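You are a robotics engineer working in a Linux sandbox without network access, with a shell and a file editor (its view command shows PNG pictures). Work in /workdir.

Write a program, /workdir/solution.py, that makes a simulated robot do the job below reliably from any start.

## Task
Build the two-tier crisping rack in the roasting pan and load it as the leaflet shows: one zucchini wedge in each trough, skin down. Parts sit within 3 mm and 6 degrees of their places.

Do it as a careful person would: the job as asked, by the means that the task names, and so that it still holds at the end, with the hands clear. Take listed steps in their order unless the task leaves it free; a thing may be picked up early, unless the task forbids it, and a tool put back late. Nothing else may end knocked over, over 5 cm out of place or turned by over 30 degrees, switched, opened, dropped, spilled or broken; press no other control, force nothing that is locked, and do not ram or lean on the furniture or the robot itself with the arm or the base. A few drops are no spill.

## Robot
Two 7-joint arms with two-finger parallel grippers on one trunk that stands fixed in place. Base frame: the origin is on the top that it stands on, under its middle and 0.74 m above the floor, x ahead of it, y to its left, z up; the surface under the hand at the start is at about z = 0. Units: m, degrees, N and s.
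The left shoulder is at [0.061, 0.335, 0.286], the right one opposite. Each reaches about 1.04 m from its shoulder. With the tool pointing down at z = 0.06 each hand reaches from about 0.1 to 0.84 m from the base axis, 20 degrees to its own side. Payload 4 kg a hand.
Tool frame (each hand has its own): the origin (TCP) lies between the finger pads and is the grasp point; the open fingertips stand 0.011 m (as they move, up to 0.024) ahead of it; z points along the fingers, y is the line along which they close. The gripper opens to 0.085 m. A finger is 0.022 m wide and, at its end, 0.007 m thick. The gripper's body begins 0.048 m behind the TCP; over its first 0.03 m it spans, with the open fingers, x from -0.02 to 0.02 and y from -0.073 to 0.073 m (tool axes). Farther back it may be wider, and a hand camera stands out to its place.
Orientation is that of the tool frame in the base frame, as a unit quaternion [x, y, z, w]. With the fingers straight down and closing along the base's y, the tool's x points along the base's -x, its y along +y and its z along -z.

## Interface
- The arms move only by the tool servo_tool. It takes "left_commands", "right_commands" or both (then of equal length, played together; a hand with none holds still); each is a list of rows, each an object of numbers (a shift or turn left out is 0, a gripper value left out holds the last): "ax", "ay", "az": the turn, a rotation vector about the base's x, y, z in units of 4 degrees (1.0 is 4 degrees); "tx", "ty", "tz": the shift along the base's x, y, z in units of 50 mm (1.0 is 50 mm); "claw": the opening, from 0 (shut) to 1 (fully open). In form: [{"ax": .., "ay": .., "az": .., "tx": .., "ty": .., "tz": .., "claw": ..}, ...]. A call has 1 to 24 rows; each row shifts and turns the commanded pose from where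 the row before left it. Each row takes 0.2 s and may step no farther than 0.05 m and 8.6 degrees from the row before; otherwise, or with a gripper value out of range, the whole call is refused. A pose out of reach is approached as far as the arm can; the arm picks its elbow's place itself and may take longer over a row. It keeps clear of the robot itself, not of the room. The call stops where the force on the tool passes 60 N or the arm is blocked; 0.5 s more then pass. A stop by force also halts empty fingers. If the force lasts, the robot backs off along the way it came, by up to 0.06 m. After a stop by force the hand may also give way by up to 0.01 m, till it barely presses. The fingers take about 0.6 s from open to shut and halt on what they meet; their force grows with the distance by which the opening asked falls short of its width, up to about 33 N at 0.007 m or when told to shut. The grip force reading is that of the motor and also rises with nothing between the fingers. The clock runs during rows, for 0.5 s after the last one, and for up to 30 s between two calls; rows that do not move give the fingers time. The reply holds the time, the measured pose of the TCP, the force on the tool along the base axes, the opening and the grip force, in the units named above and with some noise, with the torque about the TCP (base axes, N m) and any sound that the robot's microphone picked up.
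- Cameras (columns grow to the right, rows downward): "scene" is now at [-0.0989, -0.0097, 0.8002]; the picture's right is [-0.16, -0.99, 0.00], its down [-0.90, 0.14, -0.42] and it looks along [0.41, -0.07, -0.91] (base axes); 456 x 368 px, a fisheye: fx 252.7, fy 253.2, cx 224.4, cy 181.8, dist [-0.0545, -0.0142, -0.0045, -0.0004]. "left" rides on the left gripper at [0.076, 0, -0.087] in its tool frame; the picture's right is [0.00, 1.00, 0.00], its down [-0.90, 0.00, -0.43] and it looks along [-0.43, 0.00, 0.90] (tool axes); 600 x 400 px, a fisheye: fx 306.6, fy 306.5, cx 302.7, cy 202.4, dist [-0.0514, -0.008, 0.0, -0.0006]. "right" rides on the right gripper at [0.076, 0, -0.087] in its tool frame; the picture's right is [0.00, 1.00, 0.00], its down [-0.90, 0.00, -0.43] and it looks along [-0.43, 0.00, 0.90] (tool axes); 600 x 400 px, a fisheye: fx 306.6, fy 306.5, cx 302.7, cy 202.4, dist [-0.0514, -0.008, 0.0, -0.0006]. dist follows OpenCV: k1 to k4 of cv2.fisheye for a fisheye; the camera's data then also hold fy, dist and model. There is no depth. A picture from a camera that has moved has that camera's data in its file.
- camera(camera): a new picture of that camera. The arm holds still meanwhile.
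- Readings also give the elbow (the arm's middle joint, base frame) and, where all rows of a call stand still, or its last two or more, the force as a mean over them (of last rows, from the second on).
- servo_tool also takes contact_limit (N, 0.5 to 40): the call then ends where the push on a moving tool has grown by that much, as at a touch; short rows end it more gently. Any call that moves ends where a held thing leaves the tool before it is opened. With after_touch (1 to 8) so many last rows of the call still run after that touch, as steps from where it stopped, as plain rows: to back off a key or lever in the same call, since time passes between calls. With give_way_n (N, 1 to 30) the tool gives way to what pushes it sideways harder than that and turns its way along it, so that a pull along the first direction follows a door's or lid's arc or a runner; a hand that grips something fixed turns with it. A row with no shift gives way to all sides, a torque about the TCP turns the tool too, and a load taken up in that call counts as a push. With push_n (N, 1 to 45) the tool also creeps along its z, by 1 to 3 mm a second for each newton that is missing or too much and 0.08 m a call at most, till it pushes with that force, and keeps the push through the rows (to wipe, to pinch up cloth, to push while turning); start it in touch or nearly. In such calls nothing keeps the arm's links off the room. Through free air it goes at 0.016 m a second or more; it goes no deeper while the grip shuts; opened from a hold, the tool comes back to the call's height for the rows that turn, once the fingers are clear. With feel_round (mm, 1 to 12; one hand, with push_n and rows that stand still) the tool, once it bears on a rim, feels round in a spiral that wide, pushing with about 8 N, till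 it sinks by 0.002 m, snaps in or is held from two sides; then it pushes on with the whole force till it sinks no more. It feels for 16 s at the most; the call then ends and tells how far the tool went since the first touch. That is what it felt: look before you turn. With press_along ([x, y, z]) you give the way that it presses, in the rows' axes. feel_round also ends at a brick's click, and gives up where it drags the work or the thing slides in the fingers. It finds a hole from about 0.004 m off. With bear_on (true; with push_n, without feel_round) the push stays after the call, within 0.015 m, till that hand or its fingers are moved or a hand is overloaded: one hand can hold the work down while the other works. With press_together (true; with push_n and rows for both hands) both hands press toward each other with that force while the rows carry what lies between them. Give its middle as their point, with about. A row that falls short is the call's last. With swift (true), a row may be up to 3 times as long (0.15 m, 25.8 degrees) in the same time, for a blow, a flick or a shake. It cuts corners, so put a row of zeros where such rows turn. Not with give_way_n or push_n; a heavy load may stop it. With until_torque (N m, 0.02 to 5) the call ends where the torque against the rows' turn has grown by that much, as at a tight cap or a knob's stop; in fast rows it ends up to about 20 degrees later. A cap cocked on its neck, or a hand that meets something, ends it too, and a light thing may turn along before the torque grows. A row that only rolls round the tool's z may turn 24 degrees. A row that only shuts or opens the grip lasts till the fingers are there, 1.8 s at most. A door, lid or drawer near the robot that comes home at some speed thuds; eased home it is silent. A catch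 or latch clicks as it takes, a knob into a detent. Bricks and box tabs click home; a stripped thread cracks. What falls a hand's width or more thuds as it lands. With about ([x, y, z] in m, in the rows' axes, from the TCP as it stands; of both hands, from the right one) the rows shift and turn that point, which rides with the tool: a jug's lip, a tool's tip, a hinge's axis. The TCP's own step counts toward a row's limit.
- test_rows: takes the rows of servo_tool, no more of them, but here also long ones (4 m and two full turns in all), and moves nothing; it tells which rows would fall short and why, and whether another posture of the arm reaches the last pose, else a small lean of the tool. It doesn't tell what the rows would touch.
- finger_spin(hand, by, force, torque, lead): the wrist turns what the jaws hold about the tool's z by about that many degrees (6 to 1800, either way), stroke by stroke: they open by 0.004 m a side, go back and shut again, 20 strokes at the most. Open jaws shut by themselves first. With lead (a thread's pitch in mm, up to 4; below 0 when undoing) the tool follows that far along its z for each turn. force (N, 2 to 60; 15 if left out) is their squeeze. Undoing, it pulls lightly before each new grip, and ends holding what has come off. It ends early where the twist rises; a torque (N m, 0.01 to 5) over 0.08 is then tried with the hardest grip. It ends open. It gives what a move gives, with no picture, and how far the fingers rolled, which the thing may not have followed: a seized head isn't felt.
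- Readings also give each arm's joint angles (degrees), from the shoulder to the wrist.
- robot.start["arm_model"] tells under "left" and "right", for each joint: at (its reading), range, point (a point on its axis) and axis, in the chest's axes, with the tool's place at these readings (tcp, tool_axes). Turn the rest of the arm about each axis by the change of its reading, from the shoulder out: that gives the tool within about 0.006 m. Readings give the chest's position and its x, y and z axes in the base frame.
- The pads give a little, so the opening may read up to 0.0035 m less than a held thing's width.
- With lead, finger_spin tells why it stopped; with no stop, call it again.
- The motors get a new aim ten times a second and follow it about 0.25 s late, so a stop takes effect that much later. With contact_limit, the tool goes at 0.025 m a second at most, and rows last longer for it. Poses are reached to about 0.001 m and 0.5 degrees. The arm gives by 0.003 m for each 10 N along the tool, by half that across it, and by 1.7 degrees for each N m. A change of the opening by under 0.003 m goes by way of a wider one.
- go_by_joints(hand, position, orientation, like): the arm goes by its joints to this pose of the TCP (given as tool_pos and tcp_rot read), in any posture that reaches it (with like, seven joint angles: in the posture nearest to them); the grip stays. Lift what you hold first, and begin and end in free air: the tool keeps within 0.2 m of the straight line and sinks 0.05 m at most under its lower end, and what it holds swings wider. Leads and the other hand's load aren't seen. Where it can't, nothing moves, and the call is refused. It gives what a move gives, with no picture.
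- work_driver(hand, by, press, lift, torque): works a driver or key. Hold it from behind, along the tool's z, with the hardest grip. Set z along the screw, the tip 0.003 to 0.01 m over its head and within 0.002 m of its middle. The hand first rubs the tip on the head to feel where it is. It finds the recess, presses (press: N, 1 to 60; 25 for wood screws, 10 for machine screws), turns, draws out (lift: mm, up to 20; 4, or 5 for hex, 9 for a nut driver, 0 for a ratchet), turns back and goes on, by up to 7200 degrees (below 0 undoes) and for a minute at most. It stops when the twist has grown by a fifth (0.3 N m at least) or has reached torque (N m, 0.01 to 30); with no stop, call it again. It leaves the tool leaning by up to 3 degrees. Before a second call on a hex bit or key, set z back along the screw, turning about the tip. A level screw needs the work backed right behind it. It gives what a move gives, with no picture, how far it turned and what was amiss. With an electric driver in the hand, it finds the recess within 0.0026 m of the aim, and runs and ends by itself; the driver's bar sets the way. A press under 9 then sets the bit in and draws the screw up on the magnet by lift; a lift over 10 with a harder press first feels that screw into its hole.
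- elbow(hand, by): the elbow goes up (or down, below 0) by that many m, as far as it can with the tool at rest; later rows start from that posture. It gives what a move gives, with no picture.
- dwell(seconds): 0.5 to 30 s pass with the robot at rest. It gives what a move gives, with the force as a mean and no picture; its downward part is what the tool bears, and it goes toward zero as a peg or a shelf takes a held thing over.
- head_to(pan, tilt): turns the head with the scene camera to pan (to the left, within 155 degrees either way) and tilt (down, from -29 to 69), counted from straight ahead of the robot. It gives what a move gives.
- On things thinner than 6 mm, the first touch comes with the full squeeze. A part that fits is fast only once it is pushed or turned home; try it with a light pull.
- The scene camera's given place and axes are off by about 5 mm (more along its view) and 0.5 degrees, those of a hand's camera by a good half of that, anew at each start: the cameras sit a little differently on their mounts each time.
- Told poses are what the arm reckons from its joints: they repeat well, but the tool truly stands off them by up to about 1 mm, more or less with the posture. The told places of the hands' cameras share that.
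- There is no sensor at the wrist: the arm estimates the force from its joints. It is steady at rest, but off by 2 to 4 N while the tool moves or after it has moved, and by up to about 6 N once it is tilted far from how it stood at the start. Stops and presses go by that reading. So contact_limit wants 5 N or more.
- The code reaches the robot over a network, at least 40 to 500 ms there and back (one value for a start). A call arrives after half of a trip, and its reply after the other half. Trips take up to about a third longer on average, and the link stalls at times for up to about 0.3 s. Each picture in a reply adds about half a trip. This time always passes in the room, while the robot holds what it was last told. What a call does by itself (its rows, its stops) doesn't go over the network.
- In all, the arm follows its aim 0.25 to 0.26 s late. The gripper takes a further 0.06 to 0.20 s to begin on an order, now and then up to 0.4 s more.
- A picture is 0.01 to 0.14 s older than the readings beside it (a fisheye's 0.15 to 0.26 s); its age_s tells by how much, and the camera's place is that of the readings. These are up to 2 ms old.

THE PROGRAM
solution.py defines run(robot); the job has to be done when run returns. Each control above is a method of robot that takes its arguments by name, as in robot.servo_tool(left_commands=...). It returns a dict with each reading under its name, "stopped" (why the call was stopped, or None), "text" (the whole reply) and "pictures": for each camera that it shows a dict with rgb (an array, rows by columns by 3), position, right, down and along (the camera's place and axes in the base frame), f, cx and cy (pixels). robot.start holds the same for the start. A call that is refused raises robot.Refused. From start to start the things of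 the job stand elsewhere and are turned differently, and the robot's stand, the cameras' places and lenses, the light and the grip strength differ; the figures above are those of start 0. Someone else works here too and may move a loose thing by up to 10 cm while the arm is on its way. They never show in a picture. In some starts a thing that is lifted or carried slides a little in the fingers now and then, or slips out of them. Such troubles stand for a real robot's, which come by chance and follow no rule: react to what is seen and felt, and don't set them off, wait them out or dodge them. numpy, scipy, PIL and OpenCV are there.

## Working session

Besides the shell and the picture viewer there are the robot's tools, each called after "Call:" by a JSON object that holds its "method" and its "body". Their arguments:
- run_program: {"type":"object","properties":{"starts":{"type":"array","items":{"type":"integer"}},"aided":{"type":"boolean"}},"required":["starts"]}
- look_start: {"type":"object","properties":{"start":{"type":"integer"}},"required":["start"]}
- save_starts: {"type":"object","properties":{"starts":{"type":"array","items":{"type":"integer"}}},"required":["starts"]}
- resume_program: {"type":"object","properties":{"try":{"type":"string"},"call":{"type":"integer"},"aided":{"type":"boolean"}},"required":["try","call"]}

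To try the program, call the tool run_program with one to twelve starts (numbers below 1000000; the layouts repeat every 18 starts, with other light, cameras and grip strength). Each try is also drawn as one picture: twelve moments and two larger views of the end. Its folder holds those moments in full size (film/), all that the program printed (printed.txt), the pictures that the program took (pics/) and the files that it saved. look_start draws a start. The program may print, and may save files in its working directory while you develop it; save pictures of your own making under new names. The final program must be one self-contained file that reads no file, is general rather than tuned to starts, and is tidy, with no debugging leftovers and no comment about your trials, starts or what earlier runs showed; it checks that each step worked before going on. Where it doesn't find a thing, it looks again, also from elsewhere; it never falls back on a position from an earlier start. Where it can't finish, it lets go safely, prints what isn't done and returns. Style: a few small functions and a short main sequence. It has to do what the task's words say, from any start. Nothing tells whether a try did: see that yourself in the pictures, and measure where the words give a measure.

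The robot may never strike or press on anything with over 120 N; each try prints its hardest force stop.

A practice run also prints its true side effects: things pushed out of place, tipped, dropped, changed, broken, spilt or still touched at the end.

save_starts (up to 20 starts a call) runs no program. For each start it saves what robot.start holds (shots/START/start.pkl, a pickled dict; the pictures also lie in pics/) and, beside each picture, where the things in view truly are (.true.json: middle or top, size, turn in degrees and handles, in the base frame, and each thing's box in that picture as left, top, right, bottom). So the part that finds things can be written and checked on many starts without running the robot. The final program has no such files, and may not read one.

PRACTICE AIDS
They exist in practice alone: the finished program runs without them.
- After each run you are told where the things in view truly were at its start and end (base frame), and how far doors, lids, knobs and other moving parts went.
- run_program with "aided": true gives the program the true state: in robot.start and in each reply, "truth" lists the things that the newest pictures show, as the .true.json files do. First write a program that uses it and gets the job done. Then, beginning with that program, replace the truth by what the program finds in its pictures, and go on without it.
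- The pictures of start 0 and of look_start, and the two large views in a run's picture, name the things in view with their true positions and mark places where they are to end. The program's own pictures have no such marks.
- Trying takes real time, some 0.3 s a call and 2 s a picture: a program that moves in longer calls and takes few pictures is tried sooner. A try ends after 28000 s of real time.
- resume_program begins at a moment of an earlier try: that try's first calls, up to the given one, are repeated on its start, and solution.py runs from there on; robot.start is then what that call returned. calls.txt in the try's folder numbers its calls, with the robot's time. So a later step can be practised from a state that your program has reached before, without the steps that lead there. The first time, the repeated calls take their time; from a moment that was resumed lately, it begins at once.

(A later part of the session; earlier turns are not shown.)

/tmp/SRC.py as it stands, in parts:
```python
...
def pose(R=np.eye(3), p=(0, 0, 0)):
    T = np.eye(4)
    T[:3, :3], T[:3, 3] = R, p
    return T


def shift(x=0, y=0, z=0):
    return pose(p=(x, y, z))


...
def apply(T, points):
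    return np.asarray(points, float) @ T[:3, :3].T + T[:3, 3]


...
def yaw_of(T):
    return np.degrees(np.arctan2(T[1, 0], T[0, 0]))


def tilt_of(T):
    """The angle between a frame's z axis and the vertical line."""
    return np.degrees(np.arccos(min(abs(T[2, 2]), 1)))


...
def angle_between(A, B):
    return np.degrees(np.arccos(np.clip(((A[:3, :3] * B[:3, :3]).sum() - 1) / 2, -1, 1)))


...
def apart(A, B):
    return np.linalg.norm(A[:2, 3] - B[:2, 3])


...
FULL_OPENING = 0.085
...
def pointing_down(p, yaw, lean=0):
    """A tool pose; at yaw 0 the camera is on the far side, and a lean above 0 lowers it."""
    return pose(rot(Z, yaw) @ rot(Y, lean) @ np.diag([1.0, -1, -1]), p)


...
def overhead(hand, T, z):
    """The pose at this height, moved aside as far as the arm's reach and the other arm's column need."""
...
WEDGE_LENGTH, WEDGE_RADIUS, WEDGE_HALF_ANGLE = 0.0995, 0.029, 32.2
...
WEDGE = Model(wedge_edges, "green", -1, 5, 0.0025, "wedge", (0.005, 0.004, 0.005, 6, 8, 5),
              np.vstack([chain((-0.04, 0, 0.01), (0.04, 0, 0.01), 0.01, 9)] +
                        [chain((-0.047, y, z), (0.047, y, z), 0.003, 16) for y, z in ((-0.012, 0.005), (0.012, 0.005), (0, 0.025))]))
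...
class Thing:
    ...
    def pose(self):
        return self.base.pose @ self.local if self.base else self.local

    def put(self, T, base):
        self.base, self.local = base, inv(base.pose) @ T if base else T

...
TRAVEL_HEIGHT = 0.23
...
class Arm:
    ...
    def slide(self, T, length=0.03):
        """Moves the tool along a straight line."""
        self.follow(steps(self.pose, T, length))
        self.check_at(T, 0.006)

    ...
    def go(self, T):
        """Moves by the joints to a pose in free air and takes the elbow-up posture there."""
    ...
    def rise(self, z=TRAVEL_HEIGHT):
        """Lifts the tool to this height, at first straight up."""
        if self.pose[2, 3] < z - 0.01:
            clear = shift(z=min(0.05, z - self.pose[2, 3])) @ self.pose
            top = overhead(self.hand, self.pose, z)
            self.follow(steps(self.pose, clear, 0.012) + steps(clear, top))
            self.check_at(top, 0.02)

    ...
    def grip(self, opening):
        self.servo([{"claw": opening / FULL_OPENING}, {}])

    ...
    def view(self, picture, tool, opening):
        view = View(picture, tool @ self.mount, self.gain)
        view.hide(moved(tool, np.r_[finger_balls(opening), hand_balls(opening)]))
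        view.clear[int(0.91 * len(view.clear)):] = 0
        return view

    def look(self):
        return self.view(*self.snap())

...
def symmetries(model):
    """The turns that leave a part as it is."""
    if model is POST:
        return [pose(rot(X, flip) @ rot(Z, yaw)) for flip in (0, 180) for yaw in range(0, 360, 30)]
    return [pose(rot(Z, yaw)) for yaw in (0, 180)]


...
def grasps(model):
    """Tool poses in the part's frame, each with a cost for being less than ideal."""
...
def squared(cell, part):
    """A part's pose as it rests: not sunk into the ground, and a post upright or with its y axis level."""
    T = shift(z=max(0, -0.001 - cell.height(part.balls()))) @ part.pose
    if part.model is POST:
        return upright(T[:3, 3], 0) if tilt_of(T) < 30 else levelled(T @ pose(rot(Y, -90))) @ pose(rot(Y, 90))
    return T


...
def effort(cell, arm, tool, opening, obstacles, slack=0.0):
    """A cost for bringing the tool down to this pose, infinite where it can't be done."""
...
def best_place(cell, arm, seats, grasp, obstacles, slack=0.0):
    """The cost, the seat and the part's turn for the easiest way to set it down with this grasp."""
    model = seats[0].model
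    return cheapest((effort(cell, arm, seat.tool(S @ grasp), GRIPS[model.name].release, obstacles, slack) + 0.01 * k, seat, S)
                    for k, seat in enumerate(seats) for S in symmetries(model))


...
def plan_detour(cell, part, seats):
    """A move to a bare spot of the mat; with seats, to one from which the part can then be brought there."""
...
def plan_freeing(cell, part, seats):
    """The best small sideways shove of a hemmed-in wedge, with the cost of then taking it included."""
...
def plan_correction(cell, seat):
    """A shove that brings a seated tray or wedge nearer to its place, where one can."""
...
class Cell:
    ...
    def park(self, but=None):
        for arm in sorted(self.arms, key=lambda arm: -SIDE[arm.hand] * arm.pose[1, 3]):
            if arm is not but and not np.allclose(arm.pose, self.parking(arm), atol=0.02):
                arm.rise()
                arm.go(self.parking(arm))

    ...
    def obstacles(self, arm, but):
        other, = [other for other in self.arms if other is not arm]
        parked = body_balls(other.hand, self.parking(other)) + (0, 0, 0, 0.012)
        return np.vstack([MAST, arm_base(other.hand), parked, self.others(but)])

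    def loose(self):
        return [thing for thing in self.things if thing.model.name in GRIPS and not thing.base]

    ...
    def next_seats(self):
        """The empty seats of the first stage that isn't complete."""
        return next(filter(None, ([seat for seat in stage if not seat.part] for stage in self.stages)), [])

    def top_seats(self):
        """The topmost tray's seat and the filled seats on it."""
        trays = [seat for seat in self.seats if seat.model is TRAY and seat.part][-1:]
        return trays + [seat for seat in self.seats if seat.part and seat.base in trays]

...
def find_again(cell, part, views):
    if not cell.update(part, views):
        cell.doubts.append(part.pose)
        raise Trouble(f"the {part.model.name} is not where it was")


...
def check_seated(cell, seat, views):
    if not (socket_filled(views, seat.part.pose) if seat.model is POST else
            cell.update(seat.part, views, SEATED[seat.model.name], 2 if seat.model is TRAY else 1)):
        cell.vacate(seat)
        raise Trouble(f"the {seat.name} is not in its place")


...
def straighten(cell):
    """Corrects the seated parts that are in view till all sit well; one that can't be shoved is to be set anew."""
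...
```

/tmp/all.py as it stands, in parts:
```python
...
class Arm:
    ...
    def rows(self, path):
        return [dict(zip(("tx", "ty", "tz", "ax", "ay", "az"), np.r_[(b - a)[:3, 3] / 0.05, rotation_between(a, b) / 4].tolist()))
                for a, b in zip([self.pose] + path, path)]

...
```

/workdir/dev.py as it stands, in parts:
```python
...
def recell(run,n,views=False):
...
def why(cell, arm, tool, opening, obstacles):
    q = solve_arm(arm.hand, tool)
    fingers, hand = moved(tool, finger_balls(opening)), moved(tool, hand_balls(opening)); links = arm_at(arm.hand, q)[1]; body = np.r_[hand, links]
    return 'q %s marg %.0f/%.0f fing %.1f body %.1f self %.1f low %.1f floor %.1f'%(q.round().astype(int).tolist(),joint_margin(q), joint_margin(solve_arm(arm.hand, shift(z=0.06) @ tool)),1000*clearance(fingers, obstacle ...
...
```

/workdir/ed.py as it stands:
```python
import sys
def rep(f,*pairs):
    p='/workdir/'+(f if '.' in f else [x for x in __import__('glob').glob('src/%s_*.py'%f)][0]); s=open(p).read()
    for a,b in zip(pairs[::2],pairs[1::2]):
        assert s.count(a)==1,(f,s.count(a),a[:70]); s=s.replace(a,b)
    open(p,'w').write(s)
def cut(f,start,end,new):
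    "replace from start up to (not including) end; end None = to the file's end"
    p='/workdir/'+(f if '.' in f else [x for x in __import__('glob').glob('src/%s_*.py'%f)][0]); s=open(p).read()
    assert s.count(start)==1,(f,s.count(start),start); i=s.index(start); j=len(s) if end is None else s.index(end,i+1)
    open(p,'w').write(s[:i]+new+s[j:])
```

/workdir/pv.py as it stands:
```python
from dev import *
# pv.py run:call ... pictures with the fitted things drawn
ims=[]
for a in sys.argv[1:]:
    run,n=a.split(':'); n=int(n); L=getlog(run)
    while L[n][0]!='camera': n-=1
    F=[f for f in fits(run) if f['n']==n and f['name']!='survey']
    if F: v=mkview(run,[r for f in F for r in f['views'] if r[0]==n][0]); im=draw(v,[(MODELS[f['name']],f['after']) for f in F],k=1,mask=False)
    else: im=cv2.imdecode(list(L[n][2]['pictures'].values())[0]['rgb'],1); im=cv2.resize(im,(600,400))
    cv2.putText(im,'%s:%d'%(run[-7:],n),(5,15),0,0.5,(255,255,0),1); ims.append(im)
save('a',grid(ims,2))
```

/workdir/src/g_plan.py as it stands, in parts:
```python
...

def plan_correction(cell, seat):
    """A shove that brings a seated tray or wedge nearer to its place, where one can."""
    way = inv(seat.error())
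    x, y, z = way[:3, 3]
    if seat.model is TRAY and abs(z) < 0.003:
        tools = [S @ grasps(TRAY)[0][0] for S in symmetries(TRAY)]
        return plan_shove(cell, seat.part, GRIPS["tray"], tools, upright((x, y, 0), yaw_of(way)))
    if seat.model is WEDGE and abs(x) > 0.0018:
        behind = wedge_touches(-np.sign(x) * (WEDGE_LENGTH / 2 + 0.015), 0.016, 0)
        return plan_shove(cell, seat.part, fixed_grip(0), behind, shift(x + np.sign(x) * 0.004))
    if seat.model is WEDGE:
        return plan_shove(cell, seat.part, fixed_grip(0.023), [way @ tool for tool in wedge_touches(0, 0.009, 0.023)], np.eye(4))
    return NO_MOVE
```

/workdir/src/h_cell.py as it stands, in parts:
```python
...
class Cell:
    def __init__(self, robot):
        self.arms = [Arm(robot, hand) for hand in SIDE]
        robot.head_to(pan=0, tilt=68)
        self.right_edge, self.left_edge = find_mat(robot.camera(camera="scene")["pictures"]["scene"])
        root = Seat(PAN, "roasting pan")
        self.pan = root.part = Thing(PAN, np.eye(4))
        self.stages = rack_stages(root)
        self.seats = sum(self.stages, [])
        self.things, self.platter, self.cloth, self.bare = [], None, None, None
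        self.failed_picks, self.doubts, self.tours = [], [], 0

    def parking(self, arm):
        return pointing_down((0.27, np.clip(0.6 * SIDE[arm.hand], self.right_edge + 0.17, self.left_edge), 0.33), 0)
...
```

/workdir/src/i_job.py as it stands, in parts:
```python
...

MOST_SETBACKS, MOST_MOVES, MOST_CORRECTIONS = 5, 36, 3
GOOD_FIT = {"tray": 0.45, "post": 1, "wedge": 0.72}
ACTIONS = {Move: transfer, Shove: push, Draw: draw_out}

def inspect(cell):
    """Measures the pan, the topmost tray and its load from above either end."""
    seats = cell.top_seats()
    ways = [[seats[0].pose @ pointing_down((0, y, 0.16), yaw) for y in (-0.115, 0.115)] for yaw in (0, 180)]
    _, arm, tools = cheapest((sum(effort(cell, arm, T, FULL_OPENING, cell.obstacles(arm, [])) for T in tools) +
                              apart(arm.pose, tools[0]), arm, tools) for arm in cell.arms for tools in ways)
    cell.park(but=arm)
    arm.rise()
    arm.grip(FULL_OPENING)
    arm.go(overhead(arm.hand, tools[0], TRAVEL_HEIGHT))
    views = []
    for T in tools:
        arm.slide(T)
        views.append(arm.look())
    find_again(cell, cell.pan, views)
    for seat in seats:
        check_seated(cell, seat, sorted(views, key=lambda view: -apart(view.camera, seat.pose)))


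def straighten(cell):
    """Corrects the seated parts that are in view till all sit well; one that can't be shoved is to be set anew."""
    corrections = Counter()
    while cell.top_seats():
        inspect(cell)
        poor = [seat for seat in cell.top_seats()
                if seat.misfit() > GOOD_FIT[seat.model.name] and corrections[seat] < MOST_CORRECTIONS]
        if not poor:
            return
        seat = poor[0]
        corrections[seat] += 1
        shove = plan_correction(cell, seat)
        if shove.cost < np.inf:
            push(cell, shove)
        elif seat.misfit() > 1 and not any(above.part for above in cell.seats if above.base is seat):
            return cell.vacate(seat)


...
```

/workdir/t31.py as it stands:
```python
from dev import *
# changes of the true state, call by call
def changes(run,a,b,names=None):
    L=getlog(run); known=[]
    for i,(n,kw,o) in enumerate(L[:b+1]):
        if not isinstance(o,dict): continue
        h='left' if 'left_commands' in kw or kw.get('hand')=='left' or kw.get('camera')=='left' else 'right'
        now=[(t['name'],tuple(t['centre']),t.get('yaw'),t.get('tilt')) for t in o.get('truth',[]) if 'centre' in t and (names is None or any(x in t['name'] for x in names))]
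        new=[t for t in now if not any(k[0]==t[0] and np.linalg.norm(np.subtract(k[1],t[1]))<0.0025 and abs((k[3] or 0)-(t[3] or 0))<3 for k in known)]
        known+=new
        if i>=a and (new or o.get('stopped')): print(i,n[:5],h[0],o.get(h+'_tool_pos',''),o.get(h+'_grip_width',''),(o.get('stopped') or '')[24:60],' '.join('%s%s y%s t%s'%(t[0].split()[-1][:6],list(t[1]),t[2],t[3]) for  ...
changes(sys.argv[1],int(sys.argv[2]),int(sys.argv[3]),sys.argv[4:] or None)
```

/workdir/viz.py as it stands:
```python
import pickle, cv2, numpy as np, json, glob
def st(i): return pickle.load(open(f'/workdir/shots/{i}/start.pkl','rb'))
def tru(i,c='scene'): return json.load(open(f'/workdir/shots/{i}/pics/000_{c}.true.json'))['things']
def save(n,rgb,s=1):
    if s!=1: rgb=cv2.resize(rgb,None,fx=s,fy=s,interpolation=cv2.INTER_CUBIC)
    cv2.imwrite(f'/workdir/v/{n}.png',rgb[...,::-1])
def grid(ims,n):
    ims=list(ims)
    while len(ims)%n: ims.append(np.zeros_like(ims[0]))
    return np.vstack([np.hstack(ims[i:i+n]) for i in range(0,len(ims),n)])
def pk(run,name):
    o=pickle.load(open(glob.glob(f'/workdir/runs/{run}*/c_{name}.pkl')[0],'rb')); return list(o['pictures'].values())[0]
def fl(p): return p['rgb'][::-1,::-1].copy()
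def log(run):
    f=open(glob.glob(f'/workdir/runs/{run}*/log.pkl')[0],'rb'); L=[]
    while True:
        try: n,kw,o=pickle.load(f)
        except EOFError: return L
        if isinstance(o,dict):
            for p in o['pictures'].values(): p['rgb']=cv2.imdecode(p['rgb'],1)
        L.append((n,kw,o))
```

```bash
cd /workdir && cat > e2.py <<'E'
from ed import *
cut('i','def inspect(cell):','def straighten(cell):','''def choose_inspector(cell):
    """The arm, and its turn over the pan, that best sees both tiers."""
    def cost(choice):
        arm, yaw = choice
        return sum(effort(cell, arm, T, FULL_OPENING, cell.obstacles(arm, []))
                   for (seat,) in cell.stages[::3] for T in inspection_poses(seat, yaw))

    return min(product(cell.arms, (0, 180)), key=cost)


def inspection_poses(seat, yaw):
    return [seat.ideal @ pointing_down((0, y, 0.16), yaw) for y in (-0.115, 0.115)]


def inspect(cell):
    """Measures the topmost tray and its load against the pan.

    The upper tray hides the pan's rim, so it is measured by the same arm against the pan as that arm saw it before."""
    seats = cell.top_seats()
    known = cell.gauge is not None and apart(cell.gauge, cell.pan.pose) < 0.005 and angle_between(cell.gauge, cell.pan.pose) < 2
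    if not known:
        cell.inspector = choose_inspector(cell)
    arm, yaw = cell.inspector
    tools, views = inspection_poses(seats[0], yaw), []
    cell.park(but=arm)
    arm.rise()
    arm.grip(FULL_OPENING)
    arm.go(overhead(arm.hand, tools[0], TRAVEL_HEIGHT))
    for T in tools:
        arm.slide(T)
        views.append(arm.look())
    if known and seats[0].base.part is not cell.pan:
        cell.pan.put(cell.gauge, None)
    else:
        find_again(cell, cell.pan, views)
        cell.gauge = cell.pan.pose
    for seat in seats:
        check_seated(cell, seat, sorted(views, key=lambda view: -apart(view.camera, seat.pose)))


''')
rep('i','''        corrections[seat] += 1
        shove = plan_correction(cell, seat)
''','''        shove = plan_correction(cell, seat, corrections[seat])
        corrections[seat] += 1
''','MOST_CORRECTIONS = 5, 36, 3','MOST_CORRECTIONS = 5, 40, 4','"tray": 0.45','"tray": 0.5')
rep('h','''        self.failed_picks, self.doubts, self.tours = [], [], 0
''','''        self.failed_picks, self.doubts, self.tours = [], [], 0
        self.inspector, self.gauge = None, None
''')
rep('g','''def plan_correction(cell, seat):
    """A shove that brings a seated tray or wedge nearer to its place, where one can."""''','''def plan_correction(cell, seat, tries):
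    """A shove that brings a seated tray or wedge nearer to its place; from behind, each try goes a little farther."""''',
'''(WEDGE_LENGTH / 2 + 0.015)''','''(WEDGE_LENGTH / 2 + 0.017)''','''shift(x + np.sign(x) * 0.004))''','''shift(x + np.sign(x) * (0.0037 + 0.0012 * tries)))''')
E
python3 e2.py; sed -n '/^470 /,/^482 /p;/^747 /,/^807 /p;/^948 /,/^981 /p;/^1087 /p;/^1200 /p' runs/039_start7/notes.txt | grep -vE "insp|post|tray" | cut -c1-140 | head -60; grep -E "PICK|found" runs/039_start7/notes.txt | cut -c1-150 | tail -22
```

```text
470   802   fit roasting pan  2 0.88 OK [-1.6, 0.3, 0.0] [0.0, 0.0, -0.1] err [-0.0, 0.4, 0.0] tilt 0/0
470   802   fit wedge  2 0.93 OK [0.1, 0.5, 0.2] [1.5, -0.2, -0.1] err [0.8, 0.6, -1.1] tilt 1/0
470   802   fit wedge  2 0.87 OK [0.2, -0.2, 0.2] [-1.9, -0.1, 0.0] err [0.5, 0.9, -0.6] tilt 2/0
470   802   fit wedge  2 0.91 OK [-0.1, 0.2, 0.3] [1.2, 0.0, 0.1] err [0.6, 0.6, -0.7] tilt 1/0
470   802   fit wedge  2 0.90 OK [0.2, 0.0, 0.1] [-0.9, -0.0, 0.1] err [0.6, 0.4, -0.3] tilt 1/0
475   810   fit wedge  1 0.90 OK [1.0, 0.1, 0.7] [0.3, 1.5, 0.2] err [2.0, 0.7, -0.0] tilt 2/0
479   815   fit wedge  2 0.91 OK [-0.1, -0.5, 0.0] [-1.2, -1.9, -0.1] err [1.4, 0.5, 0.1] tilt 0/0
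482   821   lower gap 4.9 touch xy [0.6, -0.4] [0.2, -0.7, 1.1]
747  1241   fit roasting pan  2 0.98 OK [0.4, -0.0, 0.0] [0.0, 0.0, 0.5] err [1.7, 0.8, 0.0] tilt 0/0
747  1241 SHOVE wedge left loose open 0.016 [0.372, 0.515, 0.001] [-0.0, 12.0, -0.5] 0
752  1264   fit platter  1 0.77 OK [0.7, 0.8, 0.0] [0.0, 0.0, -0.1] 
752  1264   fit wedge  1 0.94 OK [0.4, 0.5, -0.7] [-0.0, -0.7, 0.1] err [0.6, 0.2, -0.7] tilt 2/0
753  1267   grip 0.016 -> 0.0156 0.1
756  1270   fit wedge  2 0.97 OK [-0.0, -0.2, -0.1] [-0.3, 0.2, -0.1] err [0.7, 0.1, -0.7] tilt 2/0
759  1277   lower gap 0.9 touch xy [0.5, -0.2] [-1.7, 0.3, 1.7]
761  1279   grip 0.016 -> 0.0156 0.0
764  1284   grip 0.016 -> 0.0156 0.1
768  1289   fit wedge  1 0.94 OK [-1.8, -1.3, 0.0] [0.5, -0.1, 6.1] err [0.5, 0.4, -0.8] tilt 3/0
773  1296   fit platter  1 0.74 OK [0.1, 0.6, 0.0] [0.0, 0.0, -0.2] 
773  1296   fit wedge  1 0.70 OK [1.4, 0.1, 0.1] [-0.8, -0.2, -0.1] err [1.0, 0.1, 1.1] tilt 9/8
773  1296   fit wedge  1 0.94 OK [0.4, 0.2, 0.2] [-0.3, 0.5, 0.2] err [0.9, 0.7, -0.6] tilt 2/0
777  1302   fit wedge  2 0.92 OK [-0.4, -0.1, 0.4] [-0.3, -0.5, 0.0] err [0.4, 0.5, -0.2] tilt 2/0
780  1308   lower gap -0.6  xy [0.6, 0.3] [-0.9, 2.3, 3.2]
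781  1310   grip 0.026 -> 0.0304 14.1
786  1320   fit wedge held 1 0.51 OK [1.4, -0.2, -0.4] [-0.0, -1.4, -0.1] err [1.8, -1.1, 2.2] tilt 2/10
789  1324   fit wedge held 1 0.56 OK [0.5, -0.1, 0.2] [-0.0, -0.9, -0.2] err [2.4, -0.8, 1.6] tilt 1/10
792  1329   lower gap 0.6  xy [-0.1, -0.6] [-0.4, 1.9, 0.9]
793  1331   grip 0.033 -> 0.0333 0.0
797  1336   fit wedge  1 0.90 OK [-2.0, -1.6, 0.0] [1.4, -0.2, -0.2] err [1.4, 0.7, -0.0] tilt 1/0
803  1361   fit platter  1 0.97 OK [-3.5, 0.7, 0.0] [0.0, 0.0, 0.1] 
803  1361   fit wedge  1 0.94 OK [-2.8, -2.0, -1.6] [-0.4, 1.5, -0.4] err [-1.4, 2.4, -2.2] tilt 2/0
807  1366   fit wedge  2 0.87 OK [0.5, 1.4, 3.8] [4.0, 1.4, -0.0] err [-0.8, 1.6, 1.5] tilt 3/0
948  1577   fit roasting pan  2 0.96 OK [0.0, -0.2, 0.0] [0.0, 0.0, 0.0] err [1.7, 0.6, 0.0] tilt 0/0
948  1577   fit wedge  2 0.89 OK [0.6, 0.3, 0.3] [1.5, -0.1, 0.0] err [2.3, 0.3, -0.7] tilt 1/0
948  1577 SHOVE wedge right loose open 0.016 [0.387, 0.395, 0.006] [-0.0, -6.0, 0.1] 0
952  1592   fit platter  1 0.69 OK [-0.9, 3.2, 0.0] [0.0, 0.0, -0.3] 
952  1592   fit wedge  1 0.92 OK [-3.0, -1.2, -1.3] [0.4, -4.0, 0.0] err [-1.5, 3.1, -0.6] tilt 4/0
953  1594   grip 0.016 -> 0.0156 0.0
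956  1598   fit wedge  2 0.77 OK [0.0, 0.5, -1.5] [-1.0, 4.8, -0.6] err [-0.6, 1.8, -2.0] tilt 1/0
959  1604   lower gap 1.1  xy [0.5, 0.1] [2.8, 2.0, 5.3]
960  1605   grip 0.016 -> 0.0161 0.7
965  1611   grip 0.016 -> 0.0164 0.8
969  1616   fit wedge  1 0.86 OK [1.0, -1.7, -0.5] [0.3, 2.5, -0.9] err [-0.3, 0.7, -1.0] tilt 3/0
975  1635   fit platter  1 0.94 OK [-0.3, -2.0, 0.0] [0.0, 0.0, 0.0] 
975  1635   fit wedge  1 0.91 OK [-0.1, -0.9, 0.0] [-0.2, -1.9, -0.0] err [-1.2, 1.3, -1.0] tilt 1/0
979  1640   fit wedge  2 0.96 OK [0.2, 0.3, 0.3] [-0.3, -0.6, 0.0] err [-0.8, 1.3, -0.7] tilt 1/0
981  1645   lower gap 7.2 touch xy [-0.1, 0.0] [-1.6, 0.3, 3.4]
1087  1840   fit wedge  2 0.93 OK [-0.3, 0.7, 0.6] [1.3, 0.5, -0.0] err [-0.7, 1.0, 0.1] tilt 2/0
1087  1840 TROUBLE there is no room to take the wedge
1200  2027   fit wedge  2 0.96 OK [-0.3, 0.8, 0.7] [1.7, 0.5, 0.2] err [-0.8, 0.8, -0.1] tilt 2/0
1200  2027 TROUBLE there is no room to take the wedge
156   261 PICK wedge right cost 0.8 [0.222, 0.3, 0.013] yaw 40 lean 7 off 10 -> wedge on the lower tray [0.0, -0.087]
184   308 PICK wedge right cost 3.2 [0.118, 0.22, 0.001] yaw -65 lean 0 off 0 -> wedge on the lower tray [0.0, 0.036]
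213   359 PICK wedge left cost 3.8 [0.468, 0.267, -0.001] yaw -91 lean 7 off 30 -> wedge on the lower tray [0.0, -0.036]
344   567 PICK post left cost 0.2 [0.181, -0.102, 0.035] yaw -60 lean 0 off 0 -> post [0.048, -0.12]
373   623 PICK post left cost 0.3 [0.109, -0.051, 0.034] yaw -60 lean 0 off 0 -> post [-0.048, -0.12]
401   670 PICK post right cost 1.3 [0.184, -0.409, 0.034] yaw -30 lean 30 off -7 -> post [0.048, 0.12]
431   727 PICK post left cost 1.6 [0.144, -0.346, 0.034] yaw 30 lean 30 off -7 -> post [-0.048, 0.12]
470   802 PICK wedge left cost 0.9 [0.301, -0.015, 0.011] yaw 2 lean 0 off 0 -> wedge on the lower tray [0.0, -0.087]
548   924 found ro0.95 pl0.76 le0.80 tr0.81 we0.93 we0.87 we0.90 po0.77 po0.68 po0.70 po0.68 tr0.71 we0.93 we0.90 weS38_0.86 we0.84 we0.62 cl0.00
680  1126 PICK tray left cost 0.1 [0.279, -0.249, 0.01] yaw -0 lean 0 off 0 -> upper tray [0.0, 0.0]
768  1289 PICK wedge left cost 1.3 [0.369, 0.526, -0.0] yaw 14 lean 7 off 20 -> wedge on the upper tray [0.0, -0.087]
797  1336 PICK wedge right cost 5.8 [0.161, 0.415, -0.0] yaw 100 lean 21 off 8 -> wedge on the upper tray [0.0, 0.087]
880  1476 found ro1.00 pl0.87 le0.70 tr0.79 we0.84 we0.78 we0.85 we0.92 po0.77 po0.68 po0.70 po0.68 tr0.67 we0.90 we0.89 we0.87 weS44_0.85 cl0.00
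969  1616 PICK wedge left cost 2.4 [0.379, 0.397, 0.004] yaw 92 lean 7 off 0 -> wedge on the upper tray [0.0, 0.087]
1041  1743 found ro1.00 pl0.84 le0.61 tr0.79 we0.84 we0.78 we0.85 we0.92 po0.77 po0.68 po0.70 po0.68 tr0.71 we0.89 we0.89 we0.88 weS38_0.80 cl0.00
1049  1763 PICK wedge left cost 2.9 [0.38, 0.394, 0.006] yaw -88 lean 7 off 10 -> wedge on the upper tray [0.0, 0.087]
1078  1818 PICK wedge left cost 8.0 [0.161, 0.414, 0.0] yaw 100 lean 21 off 42 -> wedge on the upper tray [0.0, -0.036]
1153  1941 found ro1.00 pl0.83 le0.80 tr0.79 we0.84 we0.78 we0.85 we0.92 po0.77 po0.68 po0.70 po0.68 tr0.57 we0.90 we0.92 we0.92 weS38_0.85 cl0.00
1191  2002 PICK wedge left cost 8.1 [0.16, 0.415, -0.0] yaw 101 lean 21 off 42 -> wedge on the upper tray [0.0, -0.036]
1272  2134 found ro1.00 pl0.83 le0.68 tr0.79 we0.84 we0.78 we0.85 we0.92 po0.77 po0.68 po0.70 po0.68 tr0.76 we0.91 we0.91 we0.91 weS44_0.83 cl0.00
1280  2154 PICK wedge left cost 8.0 [0.16, 0.415, 0.0] yaw 101 lean 21 off 42 -> wedge on the upper tray [0.0, -0.036]
1341  2305 PICK wedge left cost 3.9 [0.086, 0.544, 0.0] yaw 120 lean 14 off 21 -> wedge on the upper tray [0.0, 0.036]
```

```bash
cd /workdir && cat > t74.py <<'E'
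from dev import *
c=recell(sys.argv[1],int(sys.argv[2])); xy=eval(sys.argv[3])
p=min([p for p in c.loose() if p.model is WEDGE],key=lambda p:np.hypot(*(p.pose[:2,3]-xy)))
print(p.pose[:3,3],yaw_of(p.pose),c.platter.pose[:3,3],yaw_of(c.platter.pose))
seats=c.next_seats()
for arm in c.arms:
    ob=c.obstacles(arm,[p]); rows=[]
    for g,pen in grasps(WEDGE):
        pc=best_place(c,arm,seats,g,ob)[0]
        for S in symmetries(WEDGE):
            T=squared(c,p)@S@g
            rows.append((effort(c,arm,T,0.036,ob),pc,pen,T,g))
    print(arm.hand,'pickable',sum(r[0]<np.inf for r in rows),'both',sum(r[0]+r[1]<np.inf for r in rows))
    for e,pc,pen,T,g in sorted(rows,key=lambda r:r[0]+r[2])[:6]: print('  %.1f place %.1f pen %.1f'%(e,pc,pen),'yaw %.0f lean %.0f off %.0f'%(yaw_of(T),tilt_of(g)*np.sign(g[0,2]),apply(g,Z*0.023)[0]*1000),why(c,arm,T,0.036,ob))
f=plan_freeing(c,p,seats); print('free',f.cost, f.arm and (f.arm.hand,f.way[:3,3],yaw_of(f.way)))
f=plan_detour(c,p,seats); print('detour',f.cost, f.arm and (f.arm.hand,f.seat.pose[:3,3]))
E
python3 t74.py 039_start7 1087 "(0.16,0.415)"; python3 pv.py 039_start7:1083 039_start7:1087
```

```text
[0.1597 0.4163 0.0006] -80.58989070552208 [0.3179 0.3765 0.    ] -0.17142911104805528
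left pickable 0 both 0
  inf place 1.0 pen 2.7 yaw -81 lean 0 off -40 q [55, 34, 162, -178, 18, -47] marg -68/-14 fing 5.7 body 25.8 self 10.4 low 16.6 floor 0.8
  inf place 1.0 pen 2.7 yaw 99 lean 0 off -40 q [23, 47, 173, 180, 42, 104] marg -70/-20 fing -6.7 body 22.2 self -39.9 low 15.6 floor -0.2
  inf place 0.8 pen 3.0 yaw -81 lean 7 off -40 q [64, 32, 156, -125, 6, -89] marg -15/-9 fing 6.5 body 27.7 self 31.6 low 16.4 floor 1.3
  inf place 0.8 pen 3.0 yaw 100 lean 7 off -40 q [0, 50, 174, 169, 45, 89] marg -59/-21 fing -6.9 body 21.6 self -44.5 low 15.0 floor 0.1
  inf place 1.3 pen 3.0 yaw -80 lean -7 off -40 q [41, 40, 168, 170, 34, -50] marg -60/-18 fing 5.6 body 24.9 self -17.2 low 16.0 floor 1.1
  inf place 1.3 pen 3.0 yaw 99 lean -7 off -40 q [42, 40, 168, -166, 27, 110] marg -56/-18 fing -5.6 body 22.4 self -18.6 low 15.4 floor 0.3
right pickable 0 both 0
  inf place 1.0 pen 2.7 yaw -81 lean 0 off -40 q [84, 86, 0, -1, 92, 164] marg -14/-14 fing 5.7 body -51.2 self 100.0 low 16.6 floor 0.8
  inf place 1.0 pen 2.7 yaw 99 lean 0 off -40 q [82, 73, 31, -2, 75, -17] marg 17/13 fing -6.7 body -36.1 self 100.0 low 15.6 floor -0.2
  inf place 0.8 pen 3.0 yaw -81 lean 7 off -40 q [85, 87, 0, -3, 99, 165] marg -14/-14 fing 6.5 body -59.4 self 100.0 low 16.4 floor 1.3
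  inf place 0.8 pen 3.0 yaw 100 lean 7 off -40 q [81, 65, 49, 1, 58, -19] marg 35/32 fing -6.9 body -23.2 self 100.0 low 15.0 floor 0.1
  inf place 1.2 pen 3.0 yaw -80 lean -7 off -40 q [83, 86, 0, 1, 86, 164] marg -14/-14 fing 5.6 body -42.1 self 100.0 low 16.0 floor 1.1
  inf place 1.2 pen 3.0 yaw 99 lean -7 off -40 q [83, 86, 0, -3, 99, -17] marg -14/-14 fing -5.6 body -42.4 self 100.0 low 15.4 floor 0.3
free 9.79464280807418 ('left', array([ 0.    , -0.006 ,  0.0002]), np.float64(-11.99400271793424))
detour inf None
```

View /workdir/v/a.png

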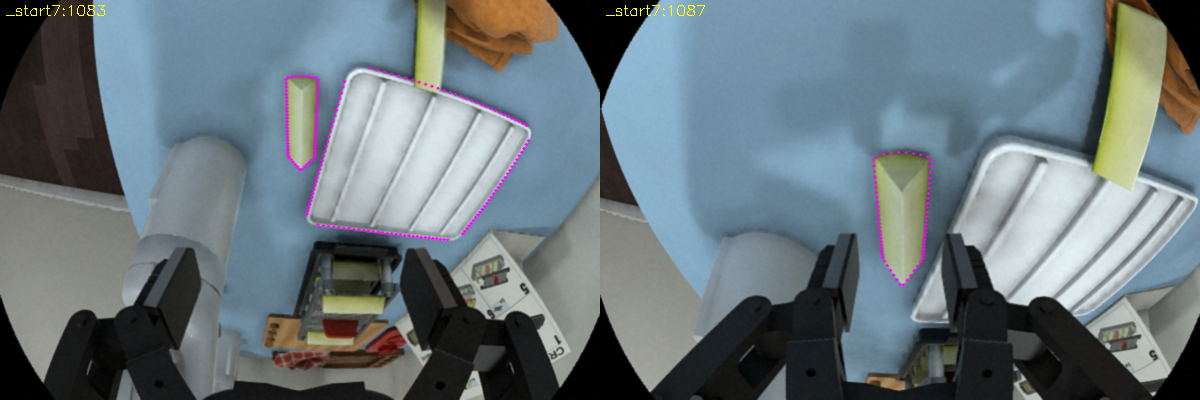

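```bash
cd /workdir && sed -n '/^830 /,/^1015 /p;/^1312 /,/^1400 /p' runs/039_start15/notes.txt | grep -E "SHOVE|PICK|platter|fit wedge  1|lower gap" | cut -c1-130 | head -64; python3 t31.py 039_start15 800 1400 platter | head
```

```text
830  1375   fit wedge  1 0.89 OK [-0.1, -1.9, 0.1] [1.3, 0.1, -0.1] err [1.5, -0.2, -0.5] tilt 1/0
830  1375 SHOVE wedge right loose open 0.016 [0.389, 0.061, 0.009] [0.0, -17.8, 6.6] 0
835  1386   fit platter  1 0.88 OK [3.5, -1.2, 0.0] [0.0, 0.0, -0.2] 
835  1386   fit wedge  1 0.97 OK [-1.3, -0.2, -1.3] [1.2, 0.3, 0.4] err [0.9, 2.4, -0.0] tilt 22/22
842  1396   lower gap -0.3  xy [-0.7, -0.1] [2.9, -1.6, 3.3]
852  1408   fit wedge  1 0.81 OK [0.4, 1.8, -0.9] [-0.9, 2.1, 4.8] err [-4.2, 1.9, 1.2] tilt 21/0
852  1408 SHOVE wedge right loose open 0.016 [0.372, 0.062, 0.008] [0.0, 5.6, -2.1] 0
857  1415   fit platter  1 0.85 OK [-0.6, 0.2, 0.0] [0.0, 0.0, 0.1] 
857  1415   fit wedge  1 0.88 OK [-0.0, 0.3, -0.8] [1.3, -0.9, 0.2] err [-3.9, 2.2, 0.4] tilt 22/0
864  1425   lower gap 0.5  xy [0.6, 0.5] [3.0, 0.1, 3.8]
874  1436   fit wedge  1 0.81 OK [-0.3, -3.7, -0.7] [1.8, -1.0, -2.0] err [-4.6, 2.1, -0.1] tilt 23/0
874  1436 SHOVE wedge right loose open 0.016 [0.375, 0.062, 0.007] [0.0, 11.0, -4.8] 0
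879  1444   fit platter  1 0.88 OK [-0.0, 0.0, 0.0] [0.0, 0.0, 0.1] 
879  1444   fit wedge  1 0.85 OK [0.1, 0.5, -0.8] [1.7, -1.5, 0.4] err [-4.2, 2.5, -0.8] tilt 25/0
886  1454   lower gap 0.3  xy [1.1, -0.0] [3.2, -0.8, 1.8]
896  1464   fit wedge  1 0.79 OK [-0.1, -3.5, -0.1] [1.4, -1.9, -2.9] err [-4.4, 2.4, -0.1] tilt 24/0
896  1464 SHOVE wedge right loose open 0.016 [0.385, 0.061, 0.007] [-0.0, 5.5, -2.5] 0
901  1473   fit platter  1 0.89 OK [1.2, 0.1, 0.0] [0.0, 0.0, -0.1] 
901  1473   fit wedge  1 0.85 OK [-0.3, 0.7, -1.0] [1.5, -1.0, 0.3] err [-3.7, 2.9, -0.9] tilt 26/0
908  1483   lower gap 1.2  xy [0.5, -0.2] [2.8, -1.0, 3.3]
918  1494   fit wedge  1 0.76 OK [1.1, -4.0, 0.9] [-0.0, 1.7, -0.9] err [-4.9, 2.3, 1.3] tilt 25/0
918  1494 SHOVE wedge right loose open 0.016 [0.387, 0.059, 0.008] [0.0, 5.4, -2.5] 0
923  1502   fit platter  1 0.92 OK [3.5, 0.2, 0.0] [0.0, 0.0, 0.0] 
923  1502   fit wedge  1 0.84 OK [-0.1, 0.6, -1.0] [1.7, -0.8, 0.1] err [-4.3, 2.6, 0.4] tilt 26/0
930  1512   lower gap 0.1  xy [1.5, 1.0] [4.2, -1.2, 2.9]
940  1523   fit wedge  1 0.76 OK [0.9, -2.8, -0.7] [1.5, -1.3, 0.6] err [-4.6, 2.1, 0.2] tilt 27/0
940  1523 SHOVE wedge right loose open 0.016 [0.392, 0.058, 0.007] [0.0, 5.3, -2.7] 0
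945  1531   fit platter  1 0.84 OK [3.6, -0.8, 0.0] [0.0, 0.0, -0.0] 
945  1531   fit wedge  1 0.85 OK [0.0, 0.7, -1.3] [2.6, -0.8, 0.0] err [-4.0, 2.3, -0.9] tilt 30/0
952  1541   lower gap 0.3  xy [0.7, 0.8] [2.9, -1.0, 3.5]
962  1552   fit wedge  1 0.76 OK [-0.4, -3.8, 0.2] [2.5, 1.0, -0.2] err [-6.0, 3.2, 1.6] tilt 32/0
962  1552 SHOVE wedge right loose open 0.016 [0.396, 0.057, 0.009] [0.0, 5.1, -3.2] 0
967  1560   fit platter  1 0.84 OK [4.1, 0.2, 0.0] [0.0, 0.0, -0.1] 
967  1560   fit wedge  1 0.85 OK [0.3, 0.4, -1.6] [3.2, -1.3, 0.1] err [-5.5, 3.1, -0.1] tilt 35/0
974  1570   lower gap 0.2  xy [-0.3, 0.5] [1.5, -0.9, 2.5]
984  1581   fit wedge  1 0.74 OK [-2.0, -5.8, 0.4] [2.8, 2.4, -0.8] err [-7.7, 3.3, 1.4] tilt 40/0
984  1581 SHOVE wedge right loose open 0.016 [0.399, 0.057, 0.01] [0.0, 4.6, -3.8] 0
989  1590   fit platter  1 0.78 OK [3.3, 1.2, 0.0] [0.0, 0.0, 0.5] 
989  1590   fit wedge  1 0.86 OK [0.4, 0.3, -2.6] [5.7, -0.2, -0.1] err [-6.8, 2.9, -1.4] tilt 46/0
996  1600   lower gap -0.6  xy [-0.8, 0.0] [1.9, 0.2, 4.2]
1006  1611   fit wedge  1 0.90 OK [0.8, -11.7, -6.4] [-47.4, -3.9, 0.3] err [1.9, 2.0, -3.0] tilt 6/0
1006  1611 PICK wedge right cost 3.0 [0.406, 0.055, 0.003] yaw 88 lean 0 off 0 -> wedge on the upper tray [0.0, 0.036]
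1011  1620   fit platter  1 0.82 OK [6.1, -0.5, 0.0] [0.0, 0.0, 0.3] 
1011  1620   fit wedge  1 0.96 OK [-1.2, -1.9, 1.3] [-1.1, 1.0, 1.7] err [0.1, 3.1, -1.9] tilt 5/0
1312  2082 SHOVE wedge right loose open 0.016 [0.404, 0.057, 0.007] [0.0, -12.0, 0.5] 0
1316  2092   fit platter  1 0.92 OK [-0.6, 0.5, 0.0] [0.0, 0.0, 0.3] 
1316  2092   fit wedge  1 0.96 OK [-0.8, -0.2, -0.4] [0.5, 1.0, 0.2] err [0.6, 3.0, 0.7] tilt 3/0
1323  2102   lower gap 0.4  xy [-0.1, 0.8] [3.3, -1.9, 1.3]
1333  2113   fit wedge  1 0.94 OK [0.7, 0.6, 0.3] [0.7, 0.1, 2.9] err [-0.2, 1.4, 0.3] tilt 3/0
1333  2113 SHOVE wedge right loose open 0.016 [0.392, 0.056, 0.006] [0.0, 6.0, -0.3] -12
1338  2120   fit platter  1 0.83 OK [-0.1, -0.1, 0.0] [0.0, 0.0, -0.1] 
1338  2120   fit wedge  1 0.97 OK [-0.5, 0.3, -0.1] [-0.0, 0.2, 0.1] err [0.1, 1.8, 0.2] tilt 3/0
1345  2130   lower gap -0.3  xy [-0.0, -0.1] [1.1, -2.0, 1.1]
1355  2141   fit wedge  1 0.93 OK [0.9, 0.1, 0.3] [1.1, -0.2, 4.8] err [-0.3, 1.9, 0.7] tilt 3/0
1355  2141 SHOVE wedge right loose open 0.016 [0.398, 0.055, 0.006] [0.0, -6.0, 0.3] 0
1360  2149   fit platter  1 0.89 OK [-0.1, 0.3, 0.0] [0.0, 0.0, -0.1] 
1360  2149   fit wedge  1 0.98 OK [-1.0, 0.0, -0.2] [0.2, 0.3, 0.1] err [-0.3, 2.9, 0.5] tilt 3/0
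1367  2159   lower gap -0.1  xy [0.1, 0.2] [1.8, -3.0, 0.2]
1377  2169   fit wedge  1 0.93 OK [0.6, 0.4, -0.3] [0.7, 0.2, 3.3] err [1.0, 2.0, 0.1] tilt 3/0
1377  2169 PICK wedge right cost 6.0 [0.393, 0.055, 0.006] yaw 89 lean 7 off 20 -> wedge on the upper tray [0.0, -0.036]
1382  2177   fit platter  1 0.85 OK [0.6, 1.0, 0.0] [0.0, 0.0, 0.1] 
1382  2177   fit wedge  1 0.97 OK [-0.5, 0.0, -0.2] [0.2, 0.1, 0.2] err [0.9, 2.4, -0.1] tilt 3/0
1389  2187   lower gap -0.5  xy [0.7, 1.1] [4.0, -2.0, 1.0]
1400  2202   lower gap 0.4  xy [0.0, 0.2] [2.7, -0.5, -1.7]
911 servo r [0.3747, 0.0663, 0.0448] 0.016  platte[0.315, 0.077, 0.008] y-91.0 t0
933 servo r [0.3772, 0.0623, 0.0446] 0.0163  platte[0.319, 0.076, 0.008] y-91.0 t0
955 servo r [0.379, 0.0629, 0.045] 0.0163  platte[0.322, 0.077, 0.008] y-91.0 t0
976 servo r [0.3784, 0.0619, 0.045] 0.016  platte[0.325, 0.077, 0.008] y-91.0 t0
998 servo r [0.3767, 0.0561, 0.039] 0.0163  platte[0.331, 0.077, 0.008] y-90.0 t0
```

```bash
cd /workdir && sed -n '/^559 /,/^628 /p' runs/039_start10/notes.txt | cut -c1-130; python3 t31.py 039_start10 559 640 | cut -c1-330
```

```text
559   832   fit tray  1 0.63 OK [0.4, -0.7, -0.2] [0.0, -0.0, 0.0] err [0.9, 0.2, -0.5] tilt 0/0
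559   832   fit wedge  1 0.75 OK [-0.1, -0.2, -0.1] [-0.3, 0.0, 0.4] err [1.2, 0.1, 0.3] tilt 1/0
559   832 SEATED wedge on the upper tray misfit 0.52 [-0.3, -1.6, -0.7] [-0.3, -0.5, 0.0]
559   832 SHOVE wedge left loose open 0.036 [0.293, 0.75, 0.006] [-76.1, 30.7, 7.2] 0
564   850   fit platter  1 0.72 OK [-0.3, 3.4, 0.0] [0.0, 0.0, -0.2] 
564   850   fit wedge  1 0.85 OK [3.1, 1.7, 0.3] [-1.9, 2.2, -0.8] err [-0.0, 2.6, -3.5] tilt 8/1
568   854   fit wedge  2 0.84 OK [0.5, -0.2, 1.2] [-1.2, -1.1, 0.4] err [-0.0, 2.9, -2.3] tilt 6/1
571   859   lower gap -1.4  xy [0.3, -0.4] [0.7, 1.6, 1.1]
572   860   grip 0.026 -> 0.0304 11.0
576   873   grip 0.033 -> 0.0332 0.1
580   877   fit wedge  1 0.76 OK [7.8, -2.1, -7.3] [1.5, -15.3, 2.1] err [-1.1, 3.1, 0.3] tilt 10/12
580   877 SHOVE wedge left loose open 0.036 [0.261, 0.686, 0.015] [-43.3, -14.3, 15.0] 0
585   896   fit platter  1 0.79 OK [0.0, -1.7, 0.0] [0.0, 0.0, 0.4] 
585   896   fit wedge  1 0.81 OK [1.0, 0.7, 0.3] [0.3, 0.4, 0.1] err [-1.6, 4.1, 0.8] tilt 10/12
589   900   fit wedge  2 0.79 OK [-0.6, -0.2, -0.2] [0.5, -1.0, 0.3] err [-1.3, 3.2, 0.4] tilt 11/12
592   904   lower gap -0.5  xy [-0.4, -0.0] [-1.8, 1.2, 2.0]
593   906   grip 0.026 -> 0.0304 10.8
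599   916   grip 0.033 -> 0.0332 0.1
603   920   fit wedge  1 0.79 OK [2.1, 1.9, -1.2] [-24.4, -1.3, -7.3] err [-1.9, 3.7, 3.2] tilt 23/19
603   920 DRAW right cost 9.8 [0.274, 0.644, 0.021] yaw 83 lean 52 helper 0
609   933   fit platter  1 0.75 OK [3.0, -3.1, 0.0] [0.0, 0.0, -0.2] 
609   933   fit wedge  1 0.86 OK [-5.3, -1.3, 0.7] [3.3, -0.4, -0.4] err [-0.8, -2.1, 3.3] tilt 20/19
613   938   fit wedge  2 0.82 OK [1.1, 0.4, -1.1] [0.6, 0.8, 0.0] err [-0.5, -0.6, 2.5] tilt 19/19
616   943   lower gap 0.8  xy [-0.2, 0.2] [0.7, -3.8, 4.9]
617   944   grip 0.026 -> 0.0284 4.0
624   963 STOP servo_tool stopped in row 13 (right hand): the held thing left the tool; the commanded pose is now the measured one
628   977 TROUBLE the wedge slipped in the fingers
570 servo l [0.2894, 0.734, 0.037] 0.036  wedge[0.292, 0.752, 0.025] y178.0 t4
573 servo l [0.2774, 0.7049, 0.045] 0.0304  wedge[0.278, 0.724, 0.041] y178.0 t4 t-shir[0.273, 0.821, 0.033] yNone tNone
574 servo l [0.2582, 0.6607, 0.0437] 0.0304  wedge[0.259, 0.68, 0.039] y178.0 t4 t-shir[0.264, 0.792, 0.031] yNone tNone
576 servo l [0.2572, 0.6593, 0.0446] 0.0332  wedge[0.263, 0.681, 0.029] y-179.0 t13
594 servo l [0.2734, 0.6355, 0.0384] 0.0304  wedge[0.273, 0.644, 0.035] y-180.0 t11 t-shir[0.267, 0.774, 0.028] yNone tNone
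595 servo l [0.2758, 0.6278, 0.0385] 0.0304  wedge[0.276, 0.636, 0.035] y-180.0 t11 t-shir[0.268, 0.77, 0.028] yNone tNone
599 servo l [0.2771, 0.6291, 0.0376] 0.0332  wedge[0.274, 0.638, 0.033] y176.0 t16
600 servo l [0.2778, 0.6289, 0.1082] 0.0332  wedge[0.271, 0.638, 0.031] y170.0 t19
621 servo l [0.2796, 0.6702, 0.044] 0.0423 hand): the force on the tool changed wedge[0.273, 0.638, 0.029] y171.0 t17 pot[0.24, 1.11, 0.021] y-90.0 t0
622 servo l [0.28, 0.6696, 0.0394] 0.0432  t-shir[0.269, 0.768, 0.026] yNone tNone
623 servo r [0.2668, 0.5765, 0.0453] 0.0281  wedge[0.27, 0.628, 0.033] y172.0 t15
624 servo r [0.2632, 0.5445, 0.0581] 0.0256  hand): the held thing left the tool wedge[0.27, 0.614, 0.025] y173.0 t11 t-shir[0.27, 0.765, 0.025] yNone tNone
625 servo r [0.2547, 0.4899, 0.073] 0.0256  tray[0.302, 0.26, 0.093] y-90.0 t0 wedge[0.301, 0.173, 0.09] y-90.0 t0 wedge[0.302, 0.347, 0.09] y90.0 t0 wedge[0.271, 0.614, 0.025] y173.0 t8 post[0.256, 0.393, 0.044] y24.0 t24 post[0.352, 0.392, 0.044] y-98.0 t23
626 servo l [0.2781, 0.6685, 0.151] 0.042  wedge[0.268, 0.613, 0.027] y174.0 t14
```

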